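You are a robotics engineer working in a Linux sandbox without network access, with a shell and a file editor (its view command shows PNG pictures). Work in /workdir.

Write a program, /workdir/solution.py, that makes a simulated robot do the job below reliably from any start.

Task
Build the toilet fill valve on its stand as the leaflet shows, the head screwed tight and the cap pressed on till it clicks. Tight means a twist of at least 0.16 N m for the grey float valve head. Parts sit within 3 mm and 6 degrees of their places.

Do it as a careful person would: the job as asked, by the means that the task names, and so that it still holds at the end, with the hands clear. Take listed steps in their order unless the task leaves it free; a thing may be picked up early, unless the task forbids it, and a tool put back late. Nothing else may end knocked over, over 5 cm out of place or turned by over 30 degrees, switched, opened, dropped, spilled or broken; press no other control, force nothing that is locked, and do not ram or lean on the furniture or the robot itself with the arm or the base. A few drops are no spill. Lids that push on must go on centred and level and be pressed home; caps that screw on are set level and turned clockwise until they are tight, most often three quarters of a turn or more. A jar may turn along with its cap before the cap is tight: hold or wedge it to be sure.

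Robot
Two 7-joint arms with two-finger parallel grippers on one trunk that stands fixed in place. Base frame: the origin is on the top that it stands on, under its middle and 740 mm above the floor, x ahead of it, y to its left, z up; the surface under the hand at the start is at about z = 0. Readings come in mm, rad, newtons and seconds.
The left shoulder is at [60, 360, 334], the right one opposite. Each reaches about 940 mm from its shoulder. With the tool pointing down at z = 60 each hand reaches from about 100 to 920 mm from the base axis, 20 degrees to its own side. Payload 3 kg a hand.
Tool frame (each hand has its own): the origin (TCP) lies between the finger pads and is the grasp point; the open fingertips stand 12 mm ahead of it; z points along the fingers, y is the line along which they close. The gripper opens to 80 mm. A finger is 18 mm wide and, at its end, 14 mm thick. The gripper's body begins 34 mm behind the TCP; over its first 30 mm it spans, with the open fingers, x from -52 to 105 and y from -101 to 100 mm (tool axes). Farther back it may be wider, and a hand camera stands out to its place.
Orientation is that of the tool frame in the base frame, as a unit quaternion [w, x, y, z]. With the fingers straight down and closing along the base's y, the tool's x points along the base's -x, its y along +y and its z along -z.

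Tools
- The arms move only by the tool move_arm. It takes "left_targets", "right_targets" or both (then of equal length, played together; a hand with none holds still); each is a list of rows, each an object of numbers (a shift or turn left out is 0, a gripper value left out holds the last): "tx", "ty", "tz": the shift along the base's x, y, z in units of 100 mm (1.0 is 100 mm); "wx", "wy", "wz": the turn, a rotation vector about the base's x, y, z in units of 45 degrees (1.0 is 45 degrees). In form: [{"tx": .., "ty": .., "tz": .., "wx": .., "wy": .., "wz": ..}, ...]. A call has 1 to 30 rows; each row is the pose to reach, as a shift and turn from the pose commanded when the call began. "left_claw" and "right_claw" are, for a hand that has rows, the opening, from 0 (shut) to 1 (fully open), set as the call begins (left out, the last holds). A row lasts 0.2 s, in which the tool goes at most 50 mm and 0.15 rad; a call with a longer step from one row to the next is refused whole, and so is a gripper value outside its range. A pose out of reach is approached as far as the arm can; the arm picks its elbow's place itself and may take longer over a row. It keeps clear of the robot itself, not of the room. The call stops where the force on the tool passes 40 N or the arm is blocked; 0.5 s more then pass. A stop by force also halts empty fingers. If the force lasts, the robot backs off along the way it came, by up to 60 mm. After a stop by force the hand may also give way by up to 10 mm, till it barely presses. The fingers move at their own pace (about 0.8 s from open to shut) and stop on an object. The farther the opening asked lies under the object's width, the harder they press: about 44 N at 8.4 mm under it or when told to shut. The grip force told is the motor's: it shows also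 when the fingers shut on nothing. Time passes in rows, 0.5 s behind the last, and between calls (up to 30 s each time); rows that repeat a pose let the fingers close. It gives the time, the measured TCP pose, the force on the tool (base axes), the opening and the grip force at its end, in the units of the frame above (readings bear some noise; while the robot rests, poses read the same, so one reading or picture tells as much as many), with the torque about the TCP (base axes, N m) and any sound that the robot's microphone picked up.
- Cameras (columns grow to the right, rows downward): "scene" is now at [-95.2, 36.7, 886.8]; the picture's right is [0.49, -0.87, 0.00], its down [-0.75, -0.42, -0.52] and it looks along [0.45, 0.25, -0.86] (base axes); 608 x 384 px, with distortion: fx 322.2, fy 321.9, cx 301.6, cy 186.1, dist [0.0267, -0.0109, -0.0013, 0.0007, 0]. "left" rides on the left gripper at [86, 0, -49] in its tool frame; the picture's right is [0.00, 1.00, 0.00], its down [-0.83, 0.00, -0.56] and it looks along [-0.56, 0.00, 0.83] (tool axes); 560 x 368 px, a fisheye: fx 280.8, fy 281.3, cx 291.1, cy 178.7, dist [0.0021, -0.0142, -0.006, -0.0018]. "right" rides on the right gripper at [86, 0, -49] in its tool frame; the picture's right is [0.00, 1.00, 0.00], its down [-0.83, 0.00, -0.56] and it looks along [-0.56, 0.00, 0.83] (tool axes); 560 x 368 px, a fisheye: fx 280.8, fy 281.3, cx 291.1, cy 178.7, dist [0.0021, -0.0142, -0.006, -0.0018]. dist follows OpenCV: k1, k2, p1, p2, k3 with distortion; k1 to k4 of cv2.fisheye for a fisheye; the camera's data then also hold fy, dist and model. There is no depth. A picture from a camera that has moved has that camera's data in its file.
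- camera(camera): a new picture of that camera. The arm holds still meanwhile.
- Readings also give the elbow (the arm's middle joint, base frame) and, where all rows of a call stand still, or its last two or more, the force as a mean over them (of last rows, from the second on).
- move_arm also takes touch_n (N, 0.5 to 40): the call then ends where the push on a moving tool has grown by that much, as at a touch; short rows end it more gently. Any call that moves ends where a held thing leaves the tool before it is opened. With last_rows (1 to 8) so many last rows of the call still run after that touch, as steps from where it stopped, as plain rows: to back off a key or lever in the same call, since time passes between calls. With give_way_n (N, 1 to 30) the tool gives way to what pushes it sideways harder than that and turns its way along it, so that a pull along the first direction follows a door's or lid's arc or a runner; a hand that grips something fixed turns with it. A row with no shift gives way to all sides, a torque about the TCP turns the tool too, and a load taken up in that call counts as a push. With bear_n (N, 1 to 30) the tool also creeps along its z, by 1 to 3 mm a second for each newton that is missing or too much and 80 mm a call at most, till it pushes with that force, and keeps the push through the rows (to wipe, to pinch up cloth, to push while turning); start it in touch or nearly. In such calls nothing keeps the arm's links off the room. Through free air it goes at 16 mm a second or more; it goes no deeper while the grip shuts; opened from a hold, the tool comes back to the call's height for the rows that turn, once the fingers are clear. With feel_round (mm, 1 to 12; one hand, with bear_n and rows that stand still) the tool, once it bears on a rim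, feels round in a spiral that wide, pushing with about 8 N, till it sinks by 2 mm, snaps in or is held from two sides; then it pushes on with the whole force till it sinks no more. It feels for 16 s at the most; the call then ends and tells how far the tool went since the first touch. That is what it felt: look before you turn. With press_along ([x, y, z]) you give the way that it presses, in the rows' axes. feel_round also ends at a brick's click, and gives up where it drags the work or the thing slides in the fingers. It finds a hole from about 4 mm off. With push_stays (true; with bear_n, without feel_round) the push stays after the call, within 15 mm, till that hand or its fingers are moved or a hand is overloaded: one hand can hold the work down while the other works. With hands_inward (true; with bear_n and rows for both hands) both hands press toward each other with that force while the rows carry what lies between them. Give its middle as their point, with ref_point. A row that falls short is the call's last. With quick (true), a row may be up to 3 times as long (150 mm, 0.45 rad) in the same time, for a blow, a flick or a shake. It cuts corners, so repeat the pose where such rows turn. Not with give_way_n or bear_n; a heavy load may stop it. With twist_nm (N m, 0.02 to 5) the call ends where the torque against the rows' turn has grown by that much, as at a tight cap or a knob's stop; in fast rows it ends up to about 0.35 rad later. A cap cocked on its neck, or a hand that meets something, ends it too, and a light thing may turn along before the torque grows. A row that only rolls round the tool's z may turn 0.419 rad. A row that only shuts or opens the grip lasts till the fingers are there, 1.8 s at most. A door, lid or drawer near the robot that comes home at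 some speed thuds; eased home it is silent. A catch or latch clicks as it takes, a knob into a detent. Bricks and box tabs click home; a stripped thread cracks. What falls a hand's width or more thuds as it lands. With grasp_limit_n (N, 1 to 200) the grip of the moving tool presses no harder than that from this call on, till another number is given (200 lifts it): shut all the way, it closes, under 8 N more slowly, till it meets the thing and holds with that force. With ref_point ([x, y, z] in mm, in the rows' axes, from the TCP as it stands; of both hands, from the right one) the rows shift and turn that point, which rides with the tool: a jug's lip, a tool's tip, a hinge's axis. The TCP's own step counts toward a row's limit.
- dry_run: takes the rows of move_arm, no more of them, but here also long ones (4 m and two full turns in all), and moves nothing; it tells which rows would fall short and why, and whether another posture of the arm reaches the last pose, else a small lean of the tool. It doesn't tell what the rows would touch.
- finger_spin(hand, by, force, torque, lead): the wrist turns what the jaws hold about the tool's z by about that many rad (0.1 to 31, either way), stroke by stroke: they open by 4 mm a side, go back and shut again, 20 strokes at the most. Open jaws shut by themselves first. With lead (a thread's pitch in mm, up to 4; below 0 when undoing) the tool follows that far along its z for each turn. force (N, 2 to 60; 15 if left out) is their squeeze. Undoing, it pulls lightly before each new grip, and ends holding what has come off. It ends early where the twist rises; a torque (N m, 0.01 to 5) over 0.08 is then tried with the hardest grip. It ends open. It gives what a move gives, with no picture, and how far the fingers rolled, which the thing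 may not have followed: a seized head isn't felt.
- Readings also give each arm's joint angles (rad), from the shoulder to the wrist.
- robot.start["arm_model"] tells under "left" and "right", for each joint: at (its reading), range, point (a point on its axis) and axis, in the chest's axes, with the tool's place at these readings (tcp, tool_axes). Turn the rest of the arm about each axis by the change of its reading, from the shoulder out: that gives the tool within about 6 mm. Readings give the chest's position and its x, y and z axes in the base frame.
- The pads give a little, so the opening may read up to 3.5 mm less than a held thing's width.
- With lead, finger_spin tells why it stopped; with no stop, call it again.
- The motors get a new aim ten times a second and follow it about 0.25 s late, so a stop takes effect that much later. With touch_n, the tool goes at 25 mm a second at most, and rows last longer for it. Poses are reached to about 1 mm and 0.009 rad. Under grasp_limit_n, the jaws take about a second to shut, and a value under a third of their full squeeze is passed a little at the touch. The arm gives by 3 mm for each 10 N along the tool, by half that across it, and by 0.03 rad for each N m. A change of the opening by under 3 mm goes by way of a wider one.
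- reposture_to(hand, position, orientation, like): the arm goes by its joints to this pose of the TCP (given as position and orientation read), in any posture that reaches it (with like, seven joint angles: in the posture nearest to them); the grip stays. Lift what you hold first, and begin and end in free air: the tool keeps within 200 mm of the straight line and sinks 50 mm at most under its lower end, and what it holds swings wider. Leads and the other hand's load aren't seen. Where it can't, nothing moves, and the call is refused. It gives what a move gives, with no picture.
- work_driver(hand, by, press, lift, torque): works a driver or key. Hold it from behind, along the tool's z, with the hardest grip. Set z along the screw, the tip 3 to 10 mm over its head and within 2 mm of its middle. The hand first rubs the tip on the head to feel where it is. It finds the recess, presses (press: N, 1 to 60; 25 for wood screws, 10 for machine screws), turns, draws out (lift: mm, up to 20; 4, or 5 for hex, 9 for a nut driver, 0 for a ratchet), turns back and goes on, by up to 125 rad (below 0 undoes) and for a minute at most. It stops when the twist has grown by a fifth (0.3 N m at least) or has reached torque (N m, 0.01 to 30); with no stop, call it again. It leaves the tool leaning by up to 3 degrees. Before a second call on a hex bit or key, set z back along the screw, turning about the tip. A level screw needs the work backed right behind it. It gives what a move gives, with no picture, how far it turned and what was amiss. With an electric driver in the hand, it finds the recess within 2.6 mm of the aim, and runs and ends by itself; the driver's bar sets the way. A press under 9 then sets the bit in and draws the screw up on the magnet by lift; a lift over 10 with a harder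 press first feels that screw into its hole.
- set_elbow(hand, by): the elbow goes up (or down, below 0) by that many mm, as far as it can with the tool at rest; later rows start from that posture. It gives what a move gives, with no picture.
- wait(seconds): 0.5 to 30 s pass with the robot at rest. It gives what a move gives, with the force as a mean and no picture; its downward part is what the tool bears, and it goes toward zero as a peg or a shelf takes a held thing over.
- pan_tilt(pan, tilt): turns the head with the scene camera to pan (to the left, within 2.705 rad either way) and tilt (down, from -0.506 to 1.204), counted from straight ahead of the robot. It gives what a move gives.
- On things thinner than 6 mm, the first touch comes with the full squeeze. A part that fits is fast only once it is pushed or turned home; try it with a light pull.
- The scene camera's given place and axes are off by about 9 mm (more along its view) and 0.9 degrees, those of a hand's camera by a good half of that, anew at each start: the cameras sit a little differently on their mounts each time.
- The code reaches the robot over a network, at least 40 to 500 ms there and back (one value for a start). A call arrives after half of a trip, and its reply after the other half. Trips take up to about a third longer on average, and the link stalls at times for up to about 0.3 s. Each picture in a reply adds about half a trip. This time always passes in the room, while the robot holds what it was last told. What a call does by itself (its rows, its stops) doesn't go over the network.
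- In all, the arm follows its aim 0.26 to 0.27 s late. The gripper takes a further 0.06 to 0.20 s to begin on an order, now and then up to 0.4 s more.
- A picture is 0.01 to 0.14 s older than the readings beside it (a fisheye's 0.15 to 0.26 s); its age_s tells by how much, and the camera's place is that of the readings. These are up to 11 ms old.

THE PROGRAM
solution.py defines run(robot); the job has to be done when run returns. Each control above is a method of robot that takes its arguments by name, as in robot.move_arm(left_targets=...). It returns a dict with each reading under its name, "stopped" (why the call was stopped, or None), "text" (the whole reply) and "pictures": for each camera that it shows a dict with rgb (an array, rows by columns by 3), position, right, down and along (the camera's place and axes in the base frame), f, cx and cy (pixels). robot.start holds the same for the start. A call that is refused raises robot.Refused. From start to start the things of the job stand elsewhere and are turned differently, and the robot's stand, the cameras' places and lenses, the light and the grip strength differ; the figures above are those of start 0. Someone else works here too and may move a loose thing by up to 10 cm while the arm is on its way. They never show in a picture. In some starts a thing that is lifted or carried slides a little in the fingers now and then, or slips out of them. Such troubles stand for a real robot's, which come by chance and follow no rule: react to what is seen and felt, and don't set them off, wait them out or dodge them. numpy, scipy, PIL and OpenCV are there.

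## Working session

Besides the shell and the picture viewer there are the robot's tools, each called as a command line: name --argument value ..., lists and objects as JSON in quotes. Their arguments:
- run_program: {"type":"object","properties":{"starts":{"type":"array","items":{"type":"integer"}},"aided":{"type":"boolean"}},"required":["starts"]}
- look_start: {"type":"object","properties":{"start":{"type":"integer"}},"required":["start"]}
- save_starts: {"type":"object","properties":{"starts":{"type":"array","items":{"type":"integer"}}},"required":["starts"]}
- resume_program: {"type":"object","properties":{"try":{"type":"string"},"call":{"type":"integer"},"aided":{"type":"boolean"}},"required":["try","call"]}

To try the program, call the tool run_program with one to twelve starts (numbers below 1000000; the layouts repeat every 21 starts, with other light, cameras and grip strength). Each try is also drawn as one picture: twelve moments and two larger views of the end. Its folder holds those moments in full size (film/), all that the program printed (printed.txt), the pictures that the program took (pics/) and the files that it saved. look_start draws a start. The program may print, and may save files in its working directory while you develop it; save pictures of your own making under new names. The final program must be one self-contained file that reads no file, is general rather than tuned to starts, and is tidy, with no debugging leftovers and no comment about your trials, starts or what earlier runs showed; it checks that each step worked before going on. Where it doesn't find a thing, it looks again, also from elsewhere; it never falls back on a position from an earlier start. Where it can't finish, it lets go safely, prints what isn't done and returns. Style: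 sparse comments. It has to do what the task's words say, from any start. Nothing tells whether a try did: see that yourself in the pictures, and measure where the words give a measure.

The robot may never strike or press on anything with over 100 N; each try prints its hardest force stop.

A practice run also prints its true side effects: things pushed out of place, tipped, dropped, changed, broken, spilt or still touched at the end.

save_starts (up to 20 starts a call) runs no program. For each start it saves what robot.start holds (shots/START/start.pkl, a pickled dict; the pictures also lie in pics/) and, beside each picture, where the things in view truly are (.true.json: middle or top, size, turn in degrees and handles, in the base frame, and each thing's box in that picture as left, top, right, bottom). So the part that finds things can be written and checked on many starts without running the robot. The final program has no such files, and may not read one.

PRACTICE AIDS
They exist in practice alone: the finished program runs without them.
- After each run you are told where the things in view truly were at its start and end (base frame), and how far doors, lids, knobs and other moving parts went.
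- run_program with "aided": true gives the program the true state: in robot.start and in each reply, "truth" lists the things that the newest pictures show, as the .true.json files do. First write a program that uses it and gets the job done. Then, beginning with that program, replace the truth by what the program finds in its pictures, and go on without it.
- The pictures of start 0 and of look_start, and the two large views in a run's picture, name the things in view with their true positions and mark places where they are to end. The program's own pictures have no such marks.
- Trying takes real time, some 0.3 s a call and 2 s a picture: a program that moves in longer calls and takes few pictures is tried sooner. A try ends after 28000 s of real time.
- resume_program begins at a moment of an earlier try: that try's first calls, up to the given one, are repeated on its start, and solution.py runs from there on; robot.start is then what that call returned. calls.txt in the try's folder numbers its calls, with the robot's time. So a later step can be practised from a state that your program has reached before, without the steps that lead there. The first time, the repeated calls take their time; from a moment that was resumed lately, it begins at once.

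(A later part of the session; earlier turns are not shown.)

View /workdir/pics/m.png

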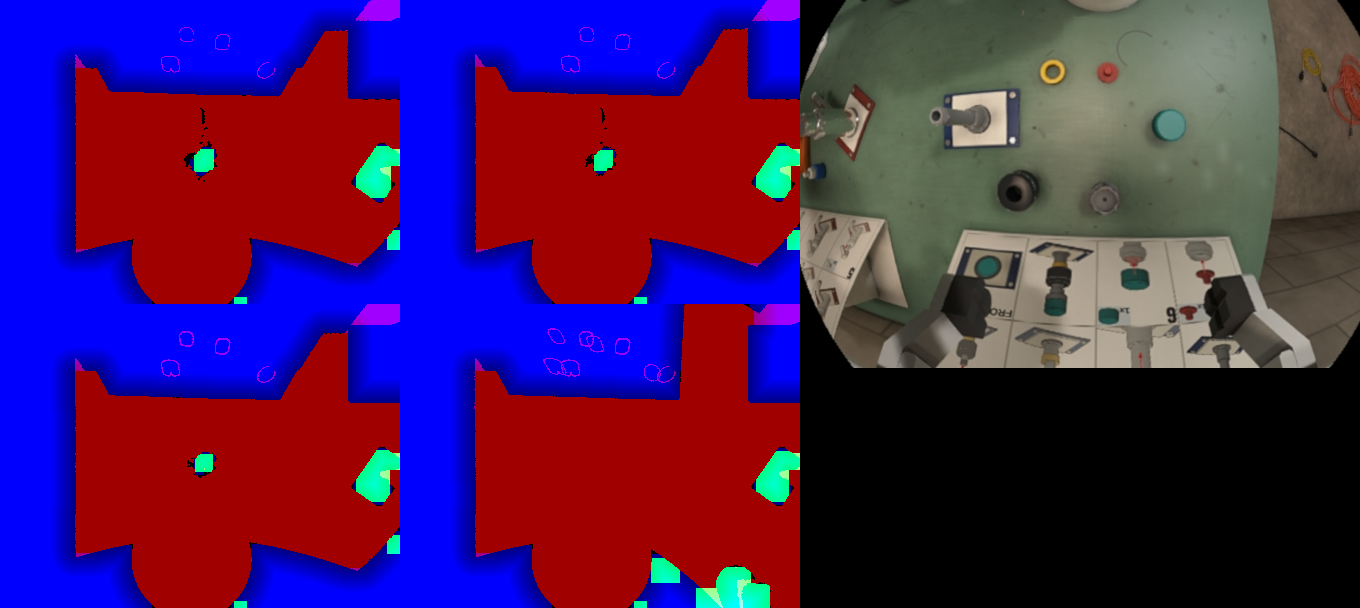

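```bash
cd /workdir && wc -l src/*.py && cat src/20_vision.py
```

```text
  156 src/10_shapes.py
  269 src/20_vision.py
  236 src/30_hand.py
  199 src/40_bench.py
  561 src/50_job.py
 1421 total


# ---------------------------------------------------------------- seeing

BENCH_TINT = np.array([-0.155, -0.125])  # log(red / green), log(blue / green) against grey
CELL = 2.5
GROUND = np.moveaxis(np.mgrid[-60:700:CELL, -160:840:CELL, 0:1][..., 0], 0, 2)


def finger_boxes(gap):
    """Corners of the blocks that make up the two fingers, in the tool frame."""
    blocks = (((-9, 0, -5), (9, 14, 12)), ((-10, 9, -16), (10, 22, -5)), ((-11, 12, -34), (11, 28, -16)))
    return [(box_corners(*b) + [0, gap / 2, 0]) * [1, side, 1] for b in blocks for side in (1, -1)]


class Lens:
    """A hand camera's geometry for one picture. The mount is its offset from the TCP and its skew."""

    def __init__(self, picture, tcp, mount):
        u, _, v = np.linalg.svd(np.array([picture["right"], picture["down"], picture["along"]]).T)
        self.told, self.tcp = u @ v, tcp
        self.focal = np.array([picture["f"], picture["fy"]])
        self.centre = np.array([picture["cx"], picture["cy"]])
        self.bend = np.append(np.array(picture["dist"])[::-1], 1)
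        self.remount(mount)

    def remount(self, mount):
        self.eye = self.tcp + self.told @ mount[:3]
        self.axes = self.told @ turn(np.radians(mount[3:]))

    def project(self, points):
        q = (points - self.eye) @ self.axes
        r = np.hypot(q[..., 0], q[..., 1]) + 1e-9
        angle = np.minimum(np.arctan2(r, q[..., 2]), 1.4)
        scale = angle * np.polyval(self.bend, angle ** 2) / r
        return q[..., :2] * scale[..., None] * self.focal + self.centre


class View(Lens):
    """A hand camera's picture, with maps that tell how well each pixel fits each colour."""

    def __init__(self, picture, tcp, tool, gap, mount, white=None):
        super().__init__(picture, tcp, mount)
        self.tool = tool
        self.rgb = picture["rgb"].astype(np.float32)
        self.clear = self._unblocked(gap)
        logs = np.log(cv2.GaussianBlur(self.rgb, (0, 0), 0.8) + 6)
        tint = logs[..., ::2] - logs[..., 1:2]
        if white is None:
            green = (self.clear > 0) & (tint.max(2) < 0) & (tint.sum(2) < -0.15)
            white = np.median(tint[green], axis=0) - BENCH_TINT if green.any() else np.zeros(2)
        self.white = white
        self.maps = self._colours(*np.moveaxis(tint - white, 2, 0), logs.mean(2))

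    def _unblocked(self, gap):
        rows, columns = np.indices(self.rgb.shape[:2])
        clear = np.uint8(np.hypot(columns - self.centre[0], rows - self.centre[1]) < 0.98 * self.focal[0])
        body = np.array([(x, y, z) for y in np.linspace(-102, 102, 9) for x, z in ((-19, -33), (19, -33), (19, -90))])
        for corners in finger_boxes(gap) + [body[i:i + 6] for i in range(0, 24, 3)]:
            pixels = self.project(self.tcp + corners @ self.tool.T)
            cv2.fillConvexPoly(clear, cv2.convexHull(np.int32(pixels.round())), 0)
        return np.float32(cv2.erode(clear, np.ones((5, 5)), borderValue=0))

    def _colours(self, a, b, light):
        maps = {"yellow": ramp(-b, 0.15, 0.35) * ramp(a, -0.09, 0.0) * ramp(-b - a, 0.05, 0.2),
                "red": ramp(a + b, 0.15, 0.35) * ramp(a, 0.2, 0.4),
                "teal": ramp(b - a, 0.15, 0.3) * ramp(-a, 0.15, 0.3) * ramp(-a - 2 * b, 0, 0.15),
                "blue": ramp(b, 0.05, 0.17) * ramp(a + 2 * b, 0, 0.15)}
        plain = np.clip(1 - sum(maps.values()), 0, 1)
        maps["bench"] = plain * ramp(-a, 0.03, 0.07) * ramp(-a - b, 0.06, 0.14)
        light = light - np.average(light, weights=maps["bench"] * self.clear + 1e-4)
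        lit = maps["bench"] * ramp(light, -0.95, -0.7)
        weight = np.float32(lit * self.clear + 1e-4)
        light = light - cv2.GaussianBlur(weight * light, (0, 0), 25) / cv2.GaussianBlur(weight, (0, 0), 25)
        neutral = (plain - lit) * ramp(np.abs(a), 0.26, 0.18)
        maps["black"] = neutral * ramp(light, -0.1, -0.4)
        maps["grey"] = neutral * ramp(light, 0.75, 0.5)
        maps["white"] = neutral * ramp(light, 0.1, 0.4)
        return {name: np.float32(m) for name, m in maps.items()}

    @staticmethod
    def read(image, pixels, how=cv2.INTER_LINEAR):
        pixels = np.float32(pixels)
        return cv2.remap(image, pixels[..., 0], pixels[..., 1], how)

    def from_above(self, image, height):
        """The image laid out over the bench, as if all in it were at that height."""
        return self.read(image * self.clear, self.project(GROUND + UP * height))

    def fill(self, part, foot, axes):
        """How much more of the part's colour lies just within its outline than just outside."""
        points, normals, outline = part.edges((self.eye - foot) @ axes)
        outline &= np.hypot(*points.T[:2]) > 12
        step = normals[outline] * np.clip(np.linalg.norm(self.eye - foot) / 100, 1.5, 3)
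        pixels = self.project(foot + (points[outline] + np.array([-step, step])) @ axes.T)
        inner, outer = self.read(self.maps[part.outline], pixels)
        clear = self.read(self.clear, pixels).min(0)
        return max((inner - outer) @ clear / max(clear.sum(), 0.3 * len(clear)), 0)

    def find_edges(self, points, normals, outline, colour, reach):
        """For each model edge point: the picture's edge beside it, its normal and its strength."""
        at = self.project(points)
        along = self.project(points + 0.1 * np.cross(unit(points - self.eye), normals)) - at
        across = unit(along[:, ::-1] * [1, -1])
        across *= np.sign((across * (self.project(points + 0.1 * normals) - at)).sum(1))[:, None]
        steps = np.arange(-reach - 2, reach + 2.01, 0.25)
        lines = at[:, None] + across[:, None] * steps[:, None]
        rgb = self.read(self.rgb, lines, cv2.INTER_CUBIC)
        inside = self.read(self.maps[colour], lines)
        sharp = np.linalg.norm(rgb[:, 10:-6] - rgb[:, 6:-10], axis=2) / (rgb.mean((1, 2))[:, None] + 20)
        fall = np.clip(inside[:, :-16] - inside[:, 16:], 0, 1)
        score = sharp * np.where(outline[:, None], 0.15 + fall, 0.3)
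        if reach > 3:
            score = np.minimum(score, 0.1) + 0.3 * fall * outline[:, None]
        steps = steps[8:-8]
        score = score * np.exp(-0.5 * (steps / reach) ** 2)
        i, k = np.arange(len(at)), np.clip(score.argmax(1), 1, len(steps) - 2)
        for _ in range(4):
            k = np.clip(k + (sharp[i, k + 1] > sharp[i, k]) - 1 * (sharp[i, k - 1] > sharp[i, k]), 1, len(steps) - 2)
        left, peak, right = sharp[i, k - 1], sharp[i, k], sharp[i, k + 1]
        offset = steps[k] + 0.125 * np.clip((left - right) / (left - 2 * peak + right - 1e-9), -1, 1)
        strength = ramp(peak, 0.02, 0.12) * (peak >= np.maximum(left, right))
        return at + across * offset[:, None], across, strength * np.where(outline, 0.4 + 0.6 * fall[i, k], 0.4)


def align(start, spread, views, place, edges, reaches):
    """Fits parameters so that the model's edges fall on those in the views.

    place(x) gives the model's origin and axes; edges(eye) lists its edges by colour.
    Returns the parameters and the share of the edges that the pictures bear out.
    """
    start = np.array(start, float)
    x = start.copy()
    for reach in reaches:
        origin, axes = place(x)
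        matches = []
        for view in views:
            for colour, (points, normals, outline) in edges((view.eye - origin) @ axes):
                keep = view.read(view.clear, view.project(origin + points @ axes.T)[None])[0] > 0.5
                if keep.sum() > 3:
                    found = view.find_edges(origin + points[keep] @ axes.T, normals[keep] @ axes.T,
                                            outline[keep], colour, reach)
                    matches.append((view, points[keep], *found, np.where(outline[keep], 1, 0.4)))
        if not matches:
            return x, 0.0

        def misses(y):
            o, a = place(y)
            return np.concatenate([((v.project(o + p @ a.T) - at) * n).sum(1) for v, p, at, n, *_ in matches])

        strength = np.concatenate([m[4] for m in matches])
        soft = max(reach / 4, 0.5)

        def costs(y):
            m = misses(y) / soft
            return np.append(np.sign(m) * np.sqrt(strength * np.log1p(m * m)), (y - start) / spread)

        x = least_squares(costs, x, x_scale=spread, max_nfev=8, ftol=1e-4).x
    return x, (strength * np.exp(-misses(x) ** 2)).sum() / sum(m[5].sum() for m in matches)


def stand_edges(eye, mounted):
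    """Edges of the stand's two plates and stem that the eye sees past the mounted parts."""
    groups = []
    for colour, (*half, foot, top) in (("blue", BASE_PLATE), ("white", WHITE_PLATE)):
        points, normals = [], []
        for i, side in ((0, 1), (0, -1), (1, 1), (1, -1)):
            out, run = np.eye(3)[i] * side, np.eye(3)[1 - i]
            line = out * half[i] + np.linspace(-0.9, 0.9, 24)[:, None] * run * half[1 - i]
            points.append(line + UP * (foot if eye @ out > half[i] else top))
            n = unit(np.cross(run, points[-1] - eye))
            normals.append(n * np.sign(n @ out)[:, None])
        points = np.vstack(points)
        groups.append((colour, (points, np.vstack(normals), np.isinf(STEM.depth(eye, points)))))
    groups = [(c, (p[seen], n[seen], seen[seen])) for c, (p, n, seen) in groups]
    points, normals, outline = STEM.edges(eye)
    upper = (points[:, 2] > 50) & (outline | (np.hypot(*points.T[:2]) < 6))
    groups.append(("grey", (points[upper], normals[upper], outline[upper])))
    for part in mounted:
        foot = UP * part.seat
        groups = [(c, tuple(v[np.isinf(part.depth(eye - foot, e[0] - foot))] for v in e)) for c, e in groups]
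    if HEAD in mounted:
        points, normals, outline = HEAD.edges(eye - UP * HEAD.seat)
        top = (points[:, 2] > 29) & (mounted[-1] is HEAD or np.hypot(*points.T[:2]) > 14.5)
        groups.append(("grey", (points[top] + UP * HEAD.seat, normals[top], outline[top])))
    return [g for g in groups if len(g[1][0])]


def calibrate(views, mount, stand, mounted):
    """Fits the camera's mount and the stand's (x, y, yaw) together. Returns them and the fit."""
    def place(x):
        for view in views:
            view.remount(x[:6])
        return np.append(x[6:8], 0), frame(x[8], 0)

    x, fit = align(np.r_[mount, stand], np.array([5, 5, 5, 0.6, 0.6, 0.6, 10, 10, 5]), views, place,
                   lambda eye: stand_edges(eye, mounted), (16, 12, 8, 5, 3, 2, 2))
    place(x)
    return x[:6], x[6:], fit


def window_mean(image, window):
    return cv2.filter2D(image, -1, np.float32(window / window.sum()), borderType=cv2.BORDER_CONSTANT)


def find_stand(view):
    """The stand's rough (x, y, yaw), or None."""
    blue, white, bench = (view.from_above(view.maps[c], 5) for c in ("blue", "white", "bench"))
    offsets = np.moveaxis(np.mgrid[-95:96:CELL, -95:96:CELL], 0, 2)
    best = (0.35, None)
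    for yaw in range(-90, 90, 6):
        u, v = np.moveaxis(np.abs(offsets @ frame(yaw, 0)[:2, :2]), 2, 0)
        beyond = np.maximum(u - BASE_PLATE[0], v - BASE_PLATE[1])
        score = (window_mean(blue, (beyond < -2) & (v > WHITE_PLATE[1] + 2))
                 * window_mean(white, (u < WHITE_PLATE[0]) & (v < WHITE_PLATE[1]) & (np.hypot(u, v) > 24))
                 * window_mean(bench, (beyond > 3) & (beyond < 12))).clip(0) ** 0.5
        if score.max() > best[0]:
            best = score.max(), np.append(GROUND.reshape(-1, 3)[score.argmax(), :2], yaw)
    return best[1]


def likely_spots(view, part, taken, plate, occupied):
    """Places where a patch of the part's colour and size lies on the bench, each with a score."""
    maps = view.maps
    colour = maps["grey"] * (1 - 0.6 * maps["black"]) if part is HEAD else maps[part.colour]
    height = 0.6 * part.height * (part is not DIAPHRAGM)
    colour, bench = view.from_above(colour, height), np.maximum(view.from_above(maps["bench"], height), plate)
    distance = np.hypot(*np.mgrid[-50:51:CELL, -50:51:CELL]) - part.radius
    around = (distance > 6) & (distance < 16)
    score = ((window_mean(colour, distance < 0) - window_mean(colour, around))
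             * ramp(window_mean(bench, around), 0.15, 0.55))
    score[(view.from_above(taken, height) > 0.5) | occupied] = 0
    spots = []
    while score.max() > 0.2 and len(spots) < 3:
        spots.append((GROUND.reshape(-1, 3)[score.argmax(), :2], score.max()))
        score[np.linalg.norm(GROUND[..., :2] - spots[-1][0], axis=2) < 30] = 0
    return spots


def silhouette(view, shapes):
    """Marks the pixels that these (shape, foot, axes) cover."""
    mask = np.zeros(view.clear.shape, np.float32)
    around = np.array([heading(a) for a in range(0, 360, 20)])
    for shape, foot, axes in shapes:
        rings = shape.profile[:, None, :1] * around + shape.profile[:, None, 1:] * UP
        for pair in zip(rings, rings[1:]):
            pixels = view.project(foot + np.vstack(pair) @ axes.T)
            cv2.fillConvexPoly(mask, cv2.convexHull(np.int32(pixels.round())), 1)
    return mask


def fit_part(part, views, start, spread, place, slack, screens=()):
    """Fits a part that is within about slack mm of the start. Screens are (shape, foot) that may hide it.

    Returns the parameters and a score.
    """
    foot, axes = place(start)

    def edges(eye):
        points, normals, outline = part.edges(eye)
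        seen = np.ones(len(points), bool)
        for shape, origin in screens:
            shift = foot - origin
            seen &= (shape.depth(shift + axes @ eye, shift + points @ axes.T)
                     > np.linalg.norm(points - eye, axis=1) - 1)
        return [(part.outline, (points[seen], normals[seen], outline[seen]))] if seen.any() else []

    pixels = slack * views[0].focal[0] / np.linalg.norm(views[0].eye - foot)
    return align(start, np.array(spread), views, place, edges, np.maximum(pixels * np.array([1, 0.6, 0.3, 0.1]), 2))
```

```bash
cd /workdir && cat src/40_bench.py && cat dev/t_52.py dev/t_38.py
```

```text
# ---------------------------------------------------------------- what stands where

HAND_BLOCKS = (((-19, -102, -100), (19, 102, -34)), ((-53, -15, -80), (-19, 15, -45)),
               ((74, -15, -80), (95, 15, -47)), ((95, -15, -80), (110, 15, -60)),
               ((19, -15, -100), (80, 15, -66)), ((-30, -95, -160), (30, 95, -110)))


def fill_box(corners, spacing):
    spans = zip(corners.min(0), corners.max(0))
    return np.array(np.meshgrid(*(np.linspace(a, b, int((b - a) / spacing) + 2) for a, b in spans))).reshape(3, -1).T


BODY_POINTS = np.vstack([fill_box(np.array(block), 13) for block in HAND_BLOCKS])


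def hand_points(gap):
    """Points that fill the hand, in the tool frame."""
    return np.vstack([BODY_POINTS] + [fill_box(corners, 6) for corners in finger_boxes(gap)])


def under(points, chart):
    """The values under the points in a chart of the ground."""
    cells = np.int32(((points[..., :2] - GROUND[0, 0, :2]) / CELL).round()).clip(0, np.array(chart.shape) - 1)
    return chart[cells[..., 0], cells[..., 1]]


def beyond_post(beside, above):
    """The distance from an upright thing, given how far a point is beside it and how far above its top."""
    return np.hypot(beside.clip(0), above.clip(0)) + np.maximum(beside, above).clip(None, 0)


class Place:
    """Where a loose part rests."""

    def __init__(self, part, x, y, yaw, tilt, floor):
        self.spot, self.tilt, self.floor = np.array([x, y]), tilt, floor
        self.yaw = yaw if tilt % 180 else 0
        self.foot, self.axes = part.lying(x, y, yaw, tilt)
        self.foot[2] += floor
        self.fit = self.fill = 0.0

    @property
    def score(self):
        return self.fit * self.fill

    @property
    def clear(self):
        return self.score > 0.25

    def near(self, other, distance):
        return other is not None and np.linalg.norm(other.spot - self.spot) < distance


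class Bench:
    """The stand with the parts on it, the loose parts, and the room between them."""

    def __init__(self, bases):
        self.bases = bases
        self.stand = None  # x, y, yaw
        self.mounted = []
        self.loose = {}
        self.disturbed = set()  # parts that may no longer stand upright
        self.seen_free = np.any([np.linalg.norm(GROUND - base, axis=2) < 150 for base in bases], axis=0)
        self.inside = None  # how far each cell lies within ground that is not seen to be free
        self.beside = None  # how far each cell lies from a narrow patch of such ground
        self.bulky = None   # whether each cell lies in or next to a patch of it that is too wide for a part

    @property
    def stem(self):
        return np.append(self.stand[:2], 0)

    @property
    def top(self):
        return max([STEM.height] + [part.seat + part.height for part in self.mounted])

    def stack(self):
        return [(STEM, self.stem)] + [(part, self.stem + UP * part.seat) for part in self.mounted]

    def beyond_plate(self, points, plate):
        local = np.abs((points[..., :2] - self.stand[:2]) @ frame(self.stand[2], 0)[:2, :2])
        return (local - plate[:2]).max(-1)

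    def refit(self, part, views, spot, yaw, tilt, slack):
        """The part's place as the views show it, within about slack mm of the spot."""
        floor = WHITE_PLATE[3] * (self.beyond_plate(spot, WHITE_PLATE) < 0)

        def place(x):
            found = Place(part, *x, tilt, floor)
            return found.foot, found.axes

        x, fit = fit_part(part, views, [*spot, yaw], [slack, slack, 20], place, slack, self.stack())
        found = Place(part, *x, tilt, floor)
        found.fit, found.fill = fit, np.mean([view.fill(part, *place(x)) for view in views])
        return found

    def resting(self, part, views, spot, tilts):
        """The part's best fit near the spot for each of these tilts."""
        places = []
        for tilt in tilts:
            yaws = range(0, 360, 30) if tilt % 180 else (0,)
            best = max((self.refit(part, views, spot, yaw, tilt, 7) for yaw in yaws), key=lambda place: place.fit)
            places.append(self.refit(part, views, best.spot, best.yaw, tilt, 3))
        return places

    def search(self, view, part, taken):
        """The likeliest place of the part in the view, or None."""
        disturbed = part in self.disturbed
        on_plate = disturbed & (self.beyond_plate(GROUND, BASE_PLATE) < 0)
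        occupied = disturbed and self.bulky & (self.inside > 5)
        places = [(place.score * score, place)
                  for spot, score in likely_spots(view, part, taken, on_plate, occupied)
                  for place in self.resting(part, [view], spot, part.rests if disturbed else (0,))]
        score, place = max(places, key=lambda p: p[0], default=(0, None))
        return place if score > 0.08 else None

    def survey(self, view, parts):
        """Notes the free bench and the loose parts that the view shows. Returns the places found, by part."""
        shapes = [(shape, foot, np.eye(3)) for shape, foot in self.stack()]
        trusted, found = list(shapes), {}
        for part in sorted(parts, key=lambda p: p is HEAD):
            place = self.search(view, part, silhouette(view, shapes))
            if part in self.loose and part not in self.disturbed and not self.loose[part].near(place, 6):
                self.disturbed.add(part)
                place = self.search(view, part, silhouette(view, shapes))
            if place:
                found[part] = place
                shapes.append((part, place.foot, place.axes))
                if place.clear or part not in self.loose:
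                    self.loose[part] = place
                if part not in self.disturbed or not under(place.spot, self.bulky):
                    trusted.append(shapes[-1])
        known = cv2.dilate(silhouette(view, trusted), np.ones((9, 9)))
        self.seen_free |= view.from_above(np.maximum(view.maps["bench"], known), 0) > 0.35
        self.seen_free |= self.beyond_plate(GROUND, BASE_PLATE) < 12
        self.chart()
        return found

    def chart(self):
        blocked = cv2.morphologyEx(np.uint8(~self.seen_free), cv2.MORPH_OPEN, np.ones((7, 7)))
        blocked = cv2.morphologyEx(blocked, cv2.MORPH_CLOSE, np.ones((15, 15)))
        regions = cv2.connectedComponents(1 - blocked)[1]
        blocked = np.uint8(regions != under(self.stem, regions))
        self.inside = CELL * (cv2.distanceTransform(blocked, cv2.DIST_L2, 5)
                              - cv2.distanceTransform(1 - blocked, cv2.DIST_L2, 5))
        narrow = cv2.morphologyEx(blocked, cv2.MORPH_TOPHAT, np.ones((49, 49)))
        narrow = cv2.morphologyEx(narrow, cv2.MORPH_OPEN, np.ones((13, 13)))
        self.beside = CELL * cv2.distanceTransform(1 - narrow, cv2.DIST_L2, 5)
        self.bulky = cv2.dilate(self.inside, np.ones((49, 49))) > 35

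    def clearance(self, points, skip=None):
        """The distance from each point to anything but the bench top and the skipped part.

        What is not seen to be bench counts as a steep hill, which covers the leaning leaflets,
        or as a tall post where it is narrow.
        """
        z = points[..., 2]
        gaps = [np.maximum((z - 2.2 * (under(points, self.inside) + 3)) / 2.4, z - 280),
                beyond_post(under(points, self.beside), z - 170),
                beyond_post(self.beyond_plate(points, BASE_PLATE), z - 5)]
        posts = [(self.stem, r, z) for r, z in STEM.profile[[1, 3, 6]] + [[0, 0], [0, 0], [1.4, 0]]]
        posts += [(self.stem, part.radius, part.seat + part.height) for part in self.mounted]
        posts += [(base, 90, 150) for base in self.bases]
        for part, place in self.loose.items():
            if part is not skip:
                upright = place.tilt % 180 == 0
                reach = np.hypot(part.radius, part.height / 2)
                posts.append((place.spot, part.radius if upright else reach, part.height if upright else 2 * reach))
        for centre, radius, top in posts:
            gaps.append(beyond_post(np.linalg.norm(points[..., :2] - centre[:2], axis=-1) - radius, z - top))
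        return np.min(gaps, axis=0)

    def neighbours(self, part):
        """The other loose parts that may be in the way of this one, the nearest first."""
        place = self.loose[part]
        others = [other for other in self.loose if other is not part and place.near(self.loose[other], 130)]
        return sorted(others, key=lambda other: np.linalg.norm(self.loose[other].spot - place.spot))

    def free_spots(self, base):
        """Clear places on the bench round the arm at that base, the roomy and handy ones first."""
        spots = base + [heading(angle) * reach for angle in range(-80, 56, 15) for reach in range(200, 341, 35)]
        room = np.minimum(self.clearance(spots), np.linalg.norm(spots - self.stem, axis=1) - 55)
        ease = np.minimum(room, 110) - np.abs(np.linalg.norm(spots - base, axis=1) - 320) / 2
        return [spots[i] for i in np.argsort(-ease) if room[i] > 40]

    def room(self, poses, points, skip=None):
        """The least clearance of the hand's points along the poses."""
        least = np.inf
        for pose in poses[::-1]:
            least = min(least, self.clearance(pose[:3] + points @ tool_axes(*pose[3:]).T, skip).min())
            if least < 0:
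                break
        return least

    def arm_room(self, arm, joints, poses):
        """The least clearance of wrist and forearm on a path that begins at these joint angles."""
        middles, radii = arm.balls(joints, poses)
        return (np.minimum(self.clearance(middles), middles[..., 2]) - radii).min()
from t_38 import *
run='035_start52'
ims=[]
for upto in (6,8,35,36):
    job=rebuild(run,upto); B=job.bench; ims.append(chart(B)); print({p.name:B.loose[p].spot for p in B.loose})
im=np.vstack([np.hstack(ims[:2]),np.hstack(ims[2:])])
p=load(f'../runs/{run}/p6.pkl')['pic']['rgb'][...,::-1]
cv2.imwrite('/workdir/pics/m.png',np.hstack([im,np.vstack([p,np.zeros((im.shape[0]-368,560,3),np.uint8)])]))
from t_put import *
import re
def rebuild(run,upto):
    job=Job(Fake()); B=job.bench; n=0
    for l in open(f'../runs/{run}/log.txt'):
        m=re.match(r'\[\d+s p(\d+)\] (\w+)',l)
        if not m: continue
        k=int(m.group(1))
        if k>upto: break
        if m.group(2)=='calibrate' and 'left' in l: B.stand=np.array(l.split('[')[3].split(']')[0].split(),float)
        if m.group(2)=='survey':
            names=re.findall(r"\('(....)'",l)
            while n<4 and PARTS[n].name[-4:] not in names and not (n==2 and 'loat' not in names and any('head' in x for x in open(f'../runs/{run}/log.txt') if 'survey' in x and int(re.match(r'\[\d+s p(\d+)',x).group(1))>k)): n+=1
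            B.mounted=list(PARTS[:n])
            for p in PARTS[:n]: B.loose.pop(p,None)
            B.survey(pv(f'../runs/{run}/p{k}.pkl'),PARTS[n:])
    return job
def trace(run):
    tr=[]
    with open(f'../runs/{run}/trace.pkl','rb') as f:
        while True:
            try: tr.append(pickle.load(f))
            except EOFError: return tr
def chart(B):
    return np.dstack([np.clip(B.inside*2+128,0,255)*(B.inside>0),(B.beside==0)*255,B.seen_free*160]).astype(np.uint8)[::-1,::-1]
if __name__=='__main__':
    run='033_start38'; job=rebuild(run,40); B=job.bench; h=job.left
    t=[t for t in trace(run) if t['stopped'] and 'forearm' in t['stopped']][0]
    print(t['tcp'],t['q0'],t['tcp1'],t['q1'],len(t['rows']))
    P,A=h.arm.place(t['q1']); print(P)
    inward=np.array([-A[5],A[4]]); mid=np.vstack([P[7]-h.arm.BEHIND*A[9],P[5]+h.arm.BESIDE@inward])
    for m,r in zip(mid,h.arm.RADII): print(m,B.clearance(m[None])[0]-r,under(m,B.inside))
    a=chart(B); b=chart(rebuild('033_start39',6).bench); c=chart(rebuild('033_start39',45).bench)
    cv2.imwrite('/workdir/pics/m.png',np.hstack([a,b,c]))
```

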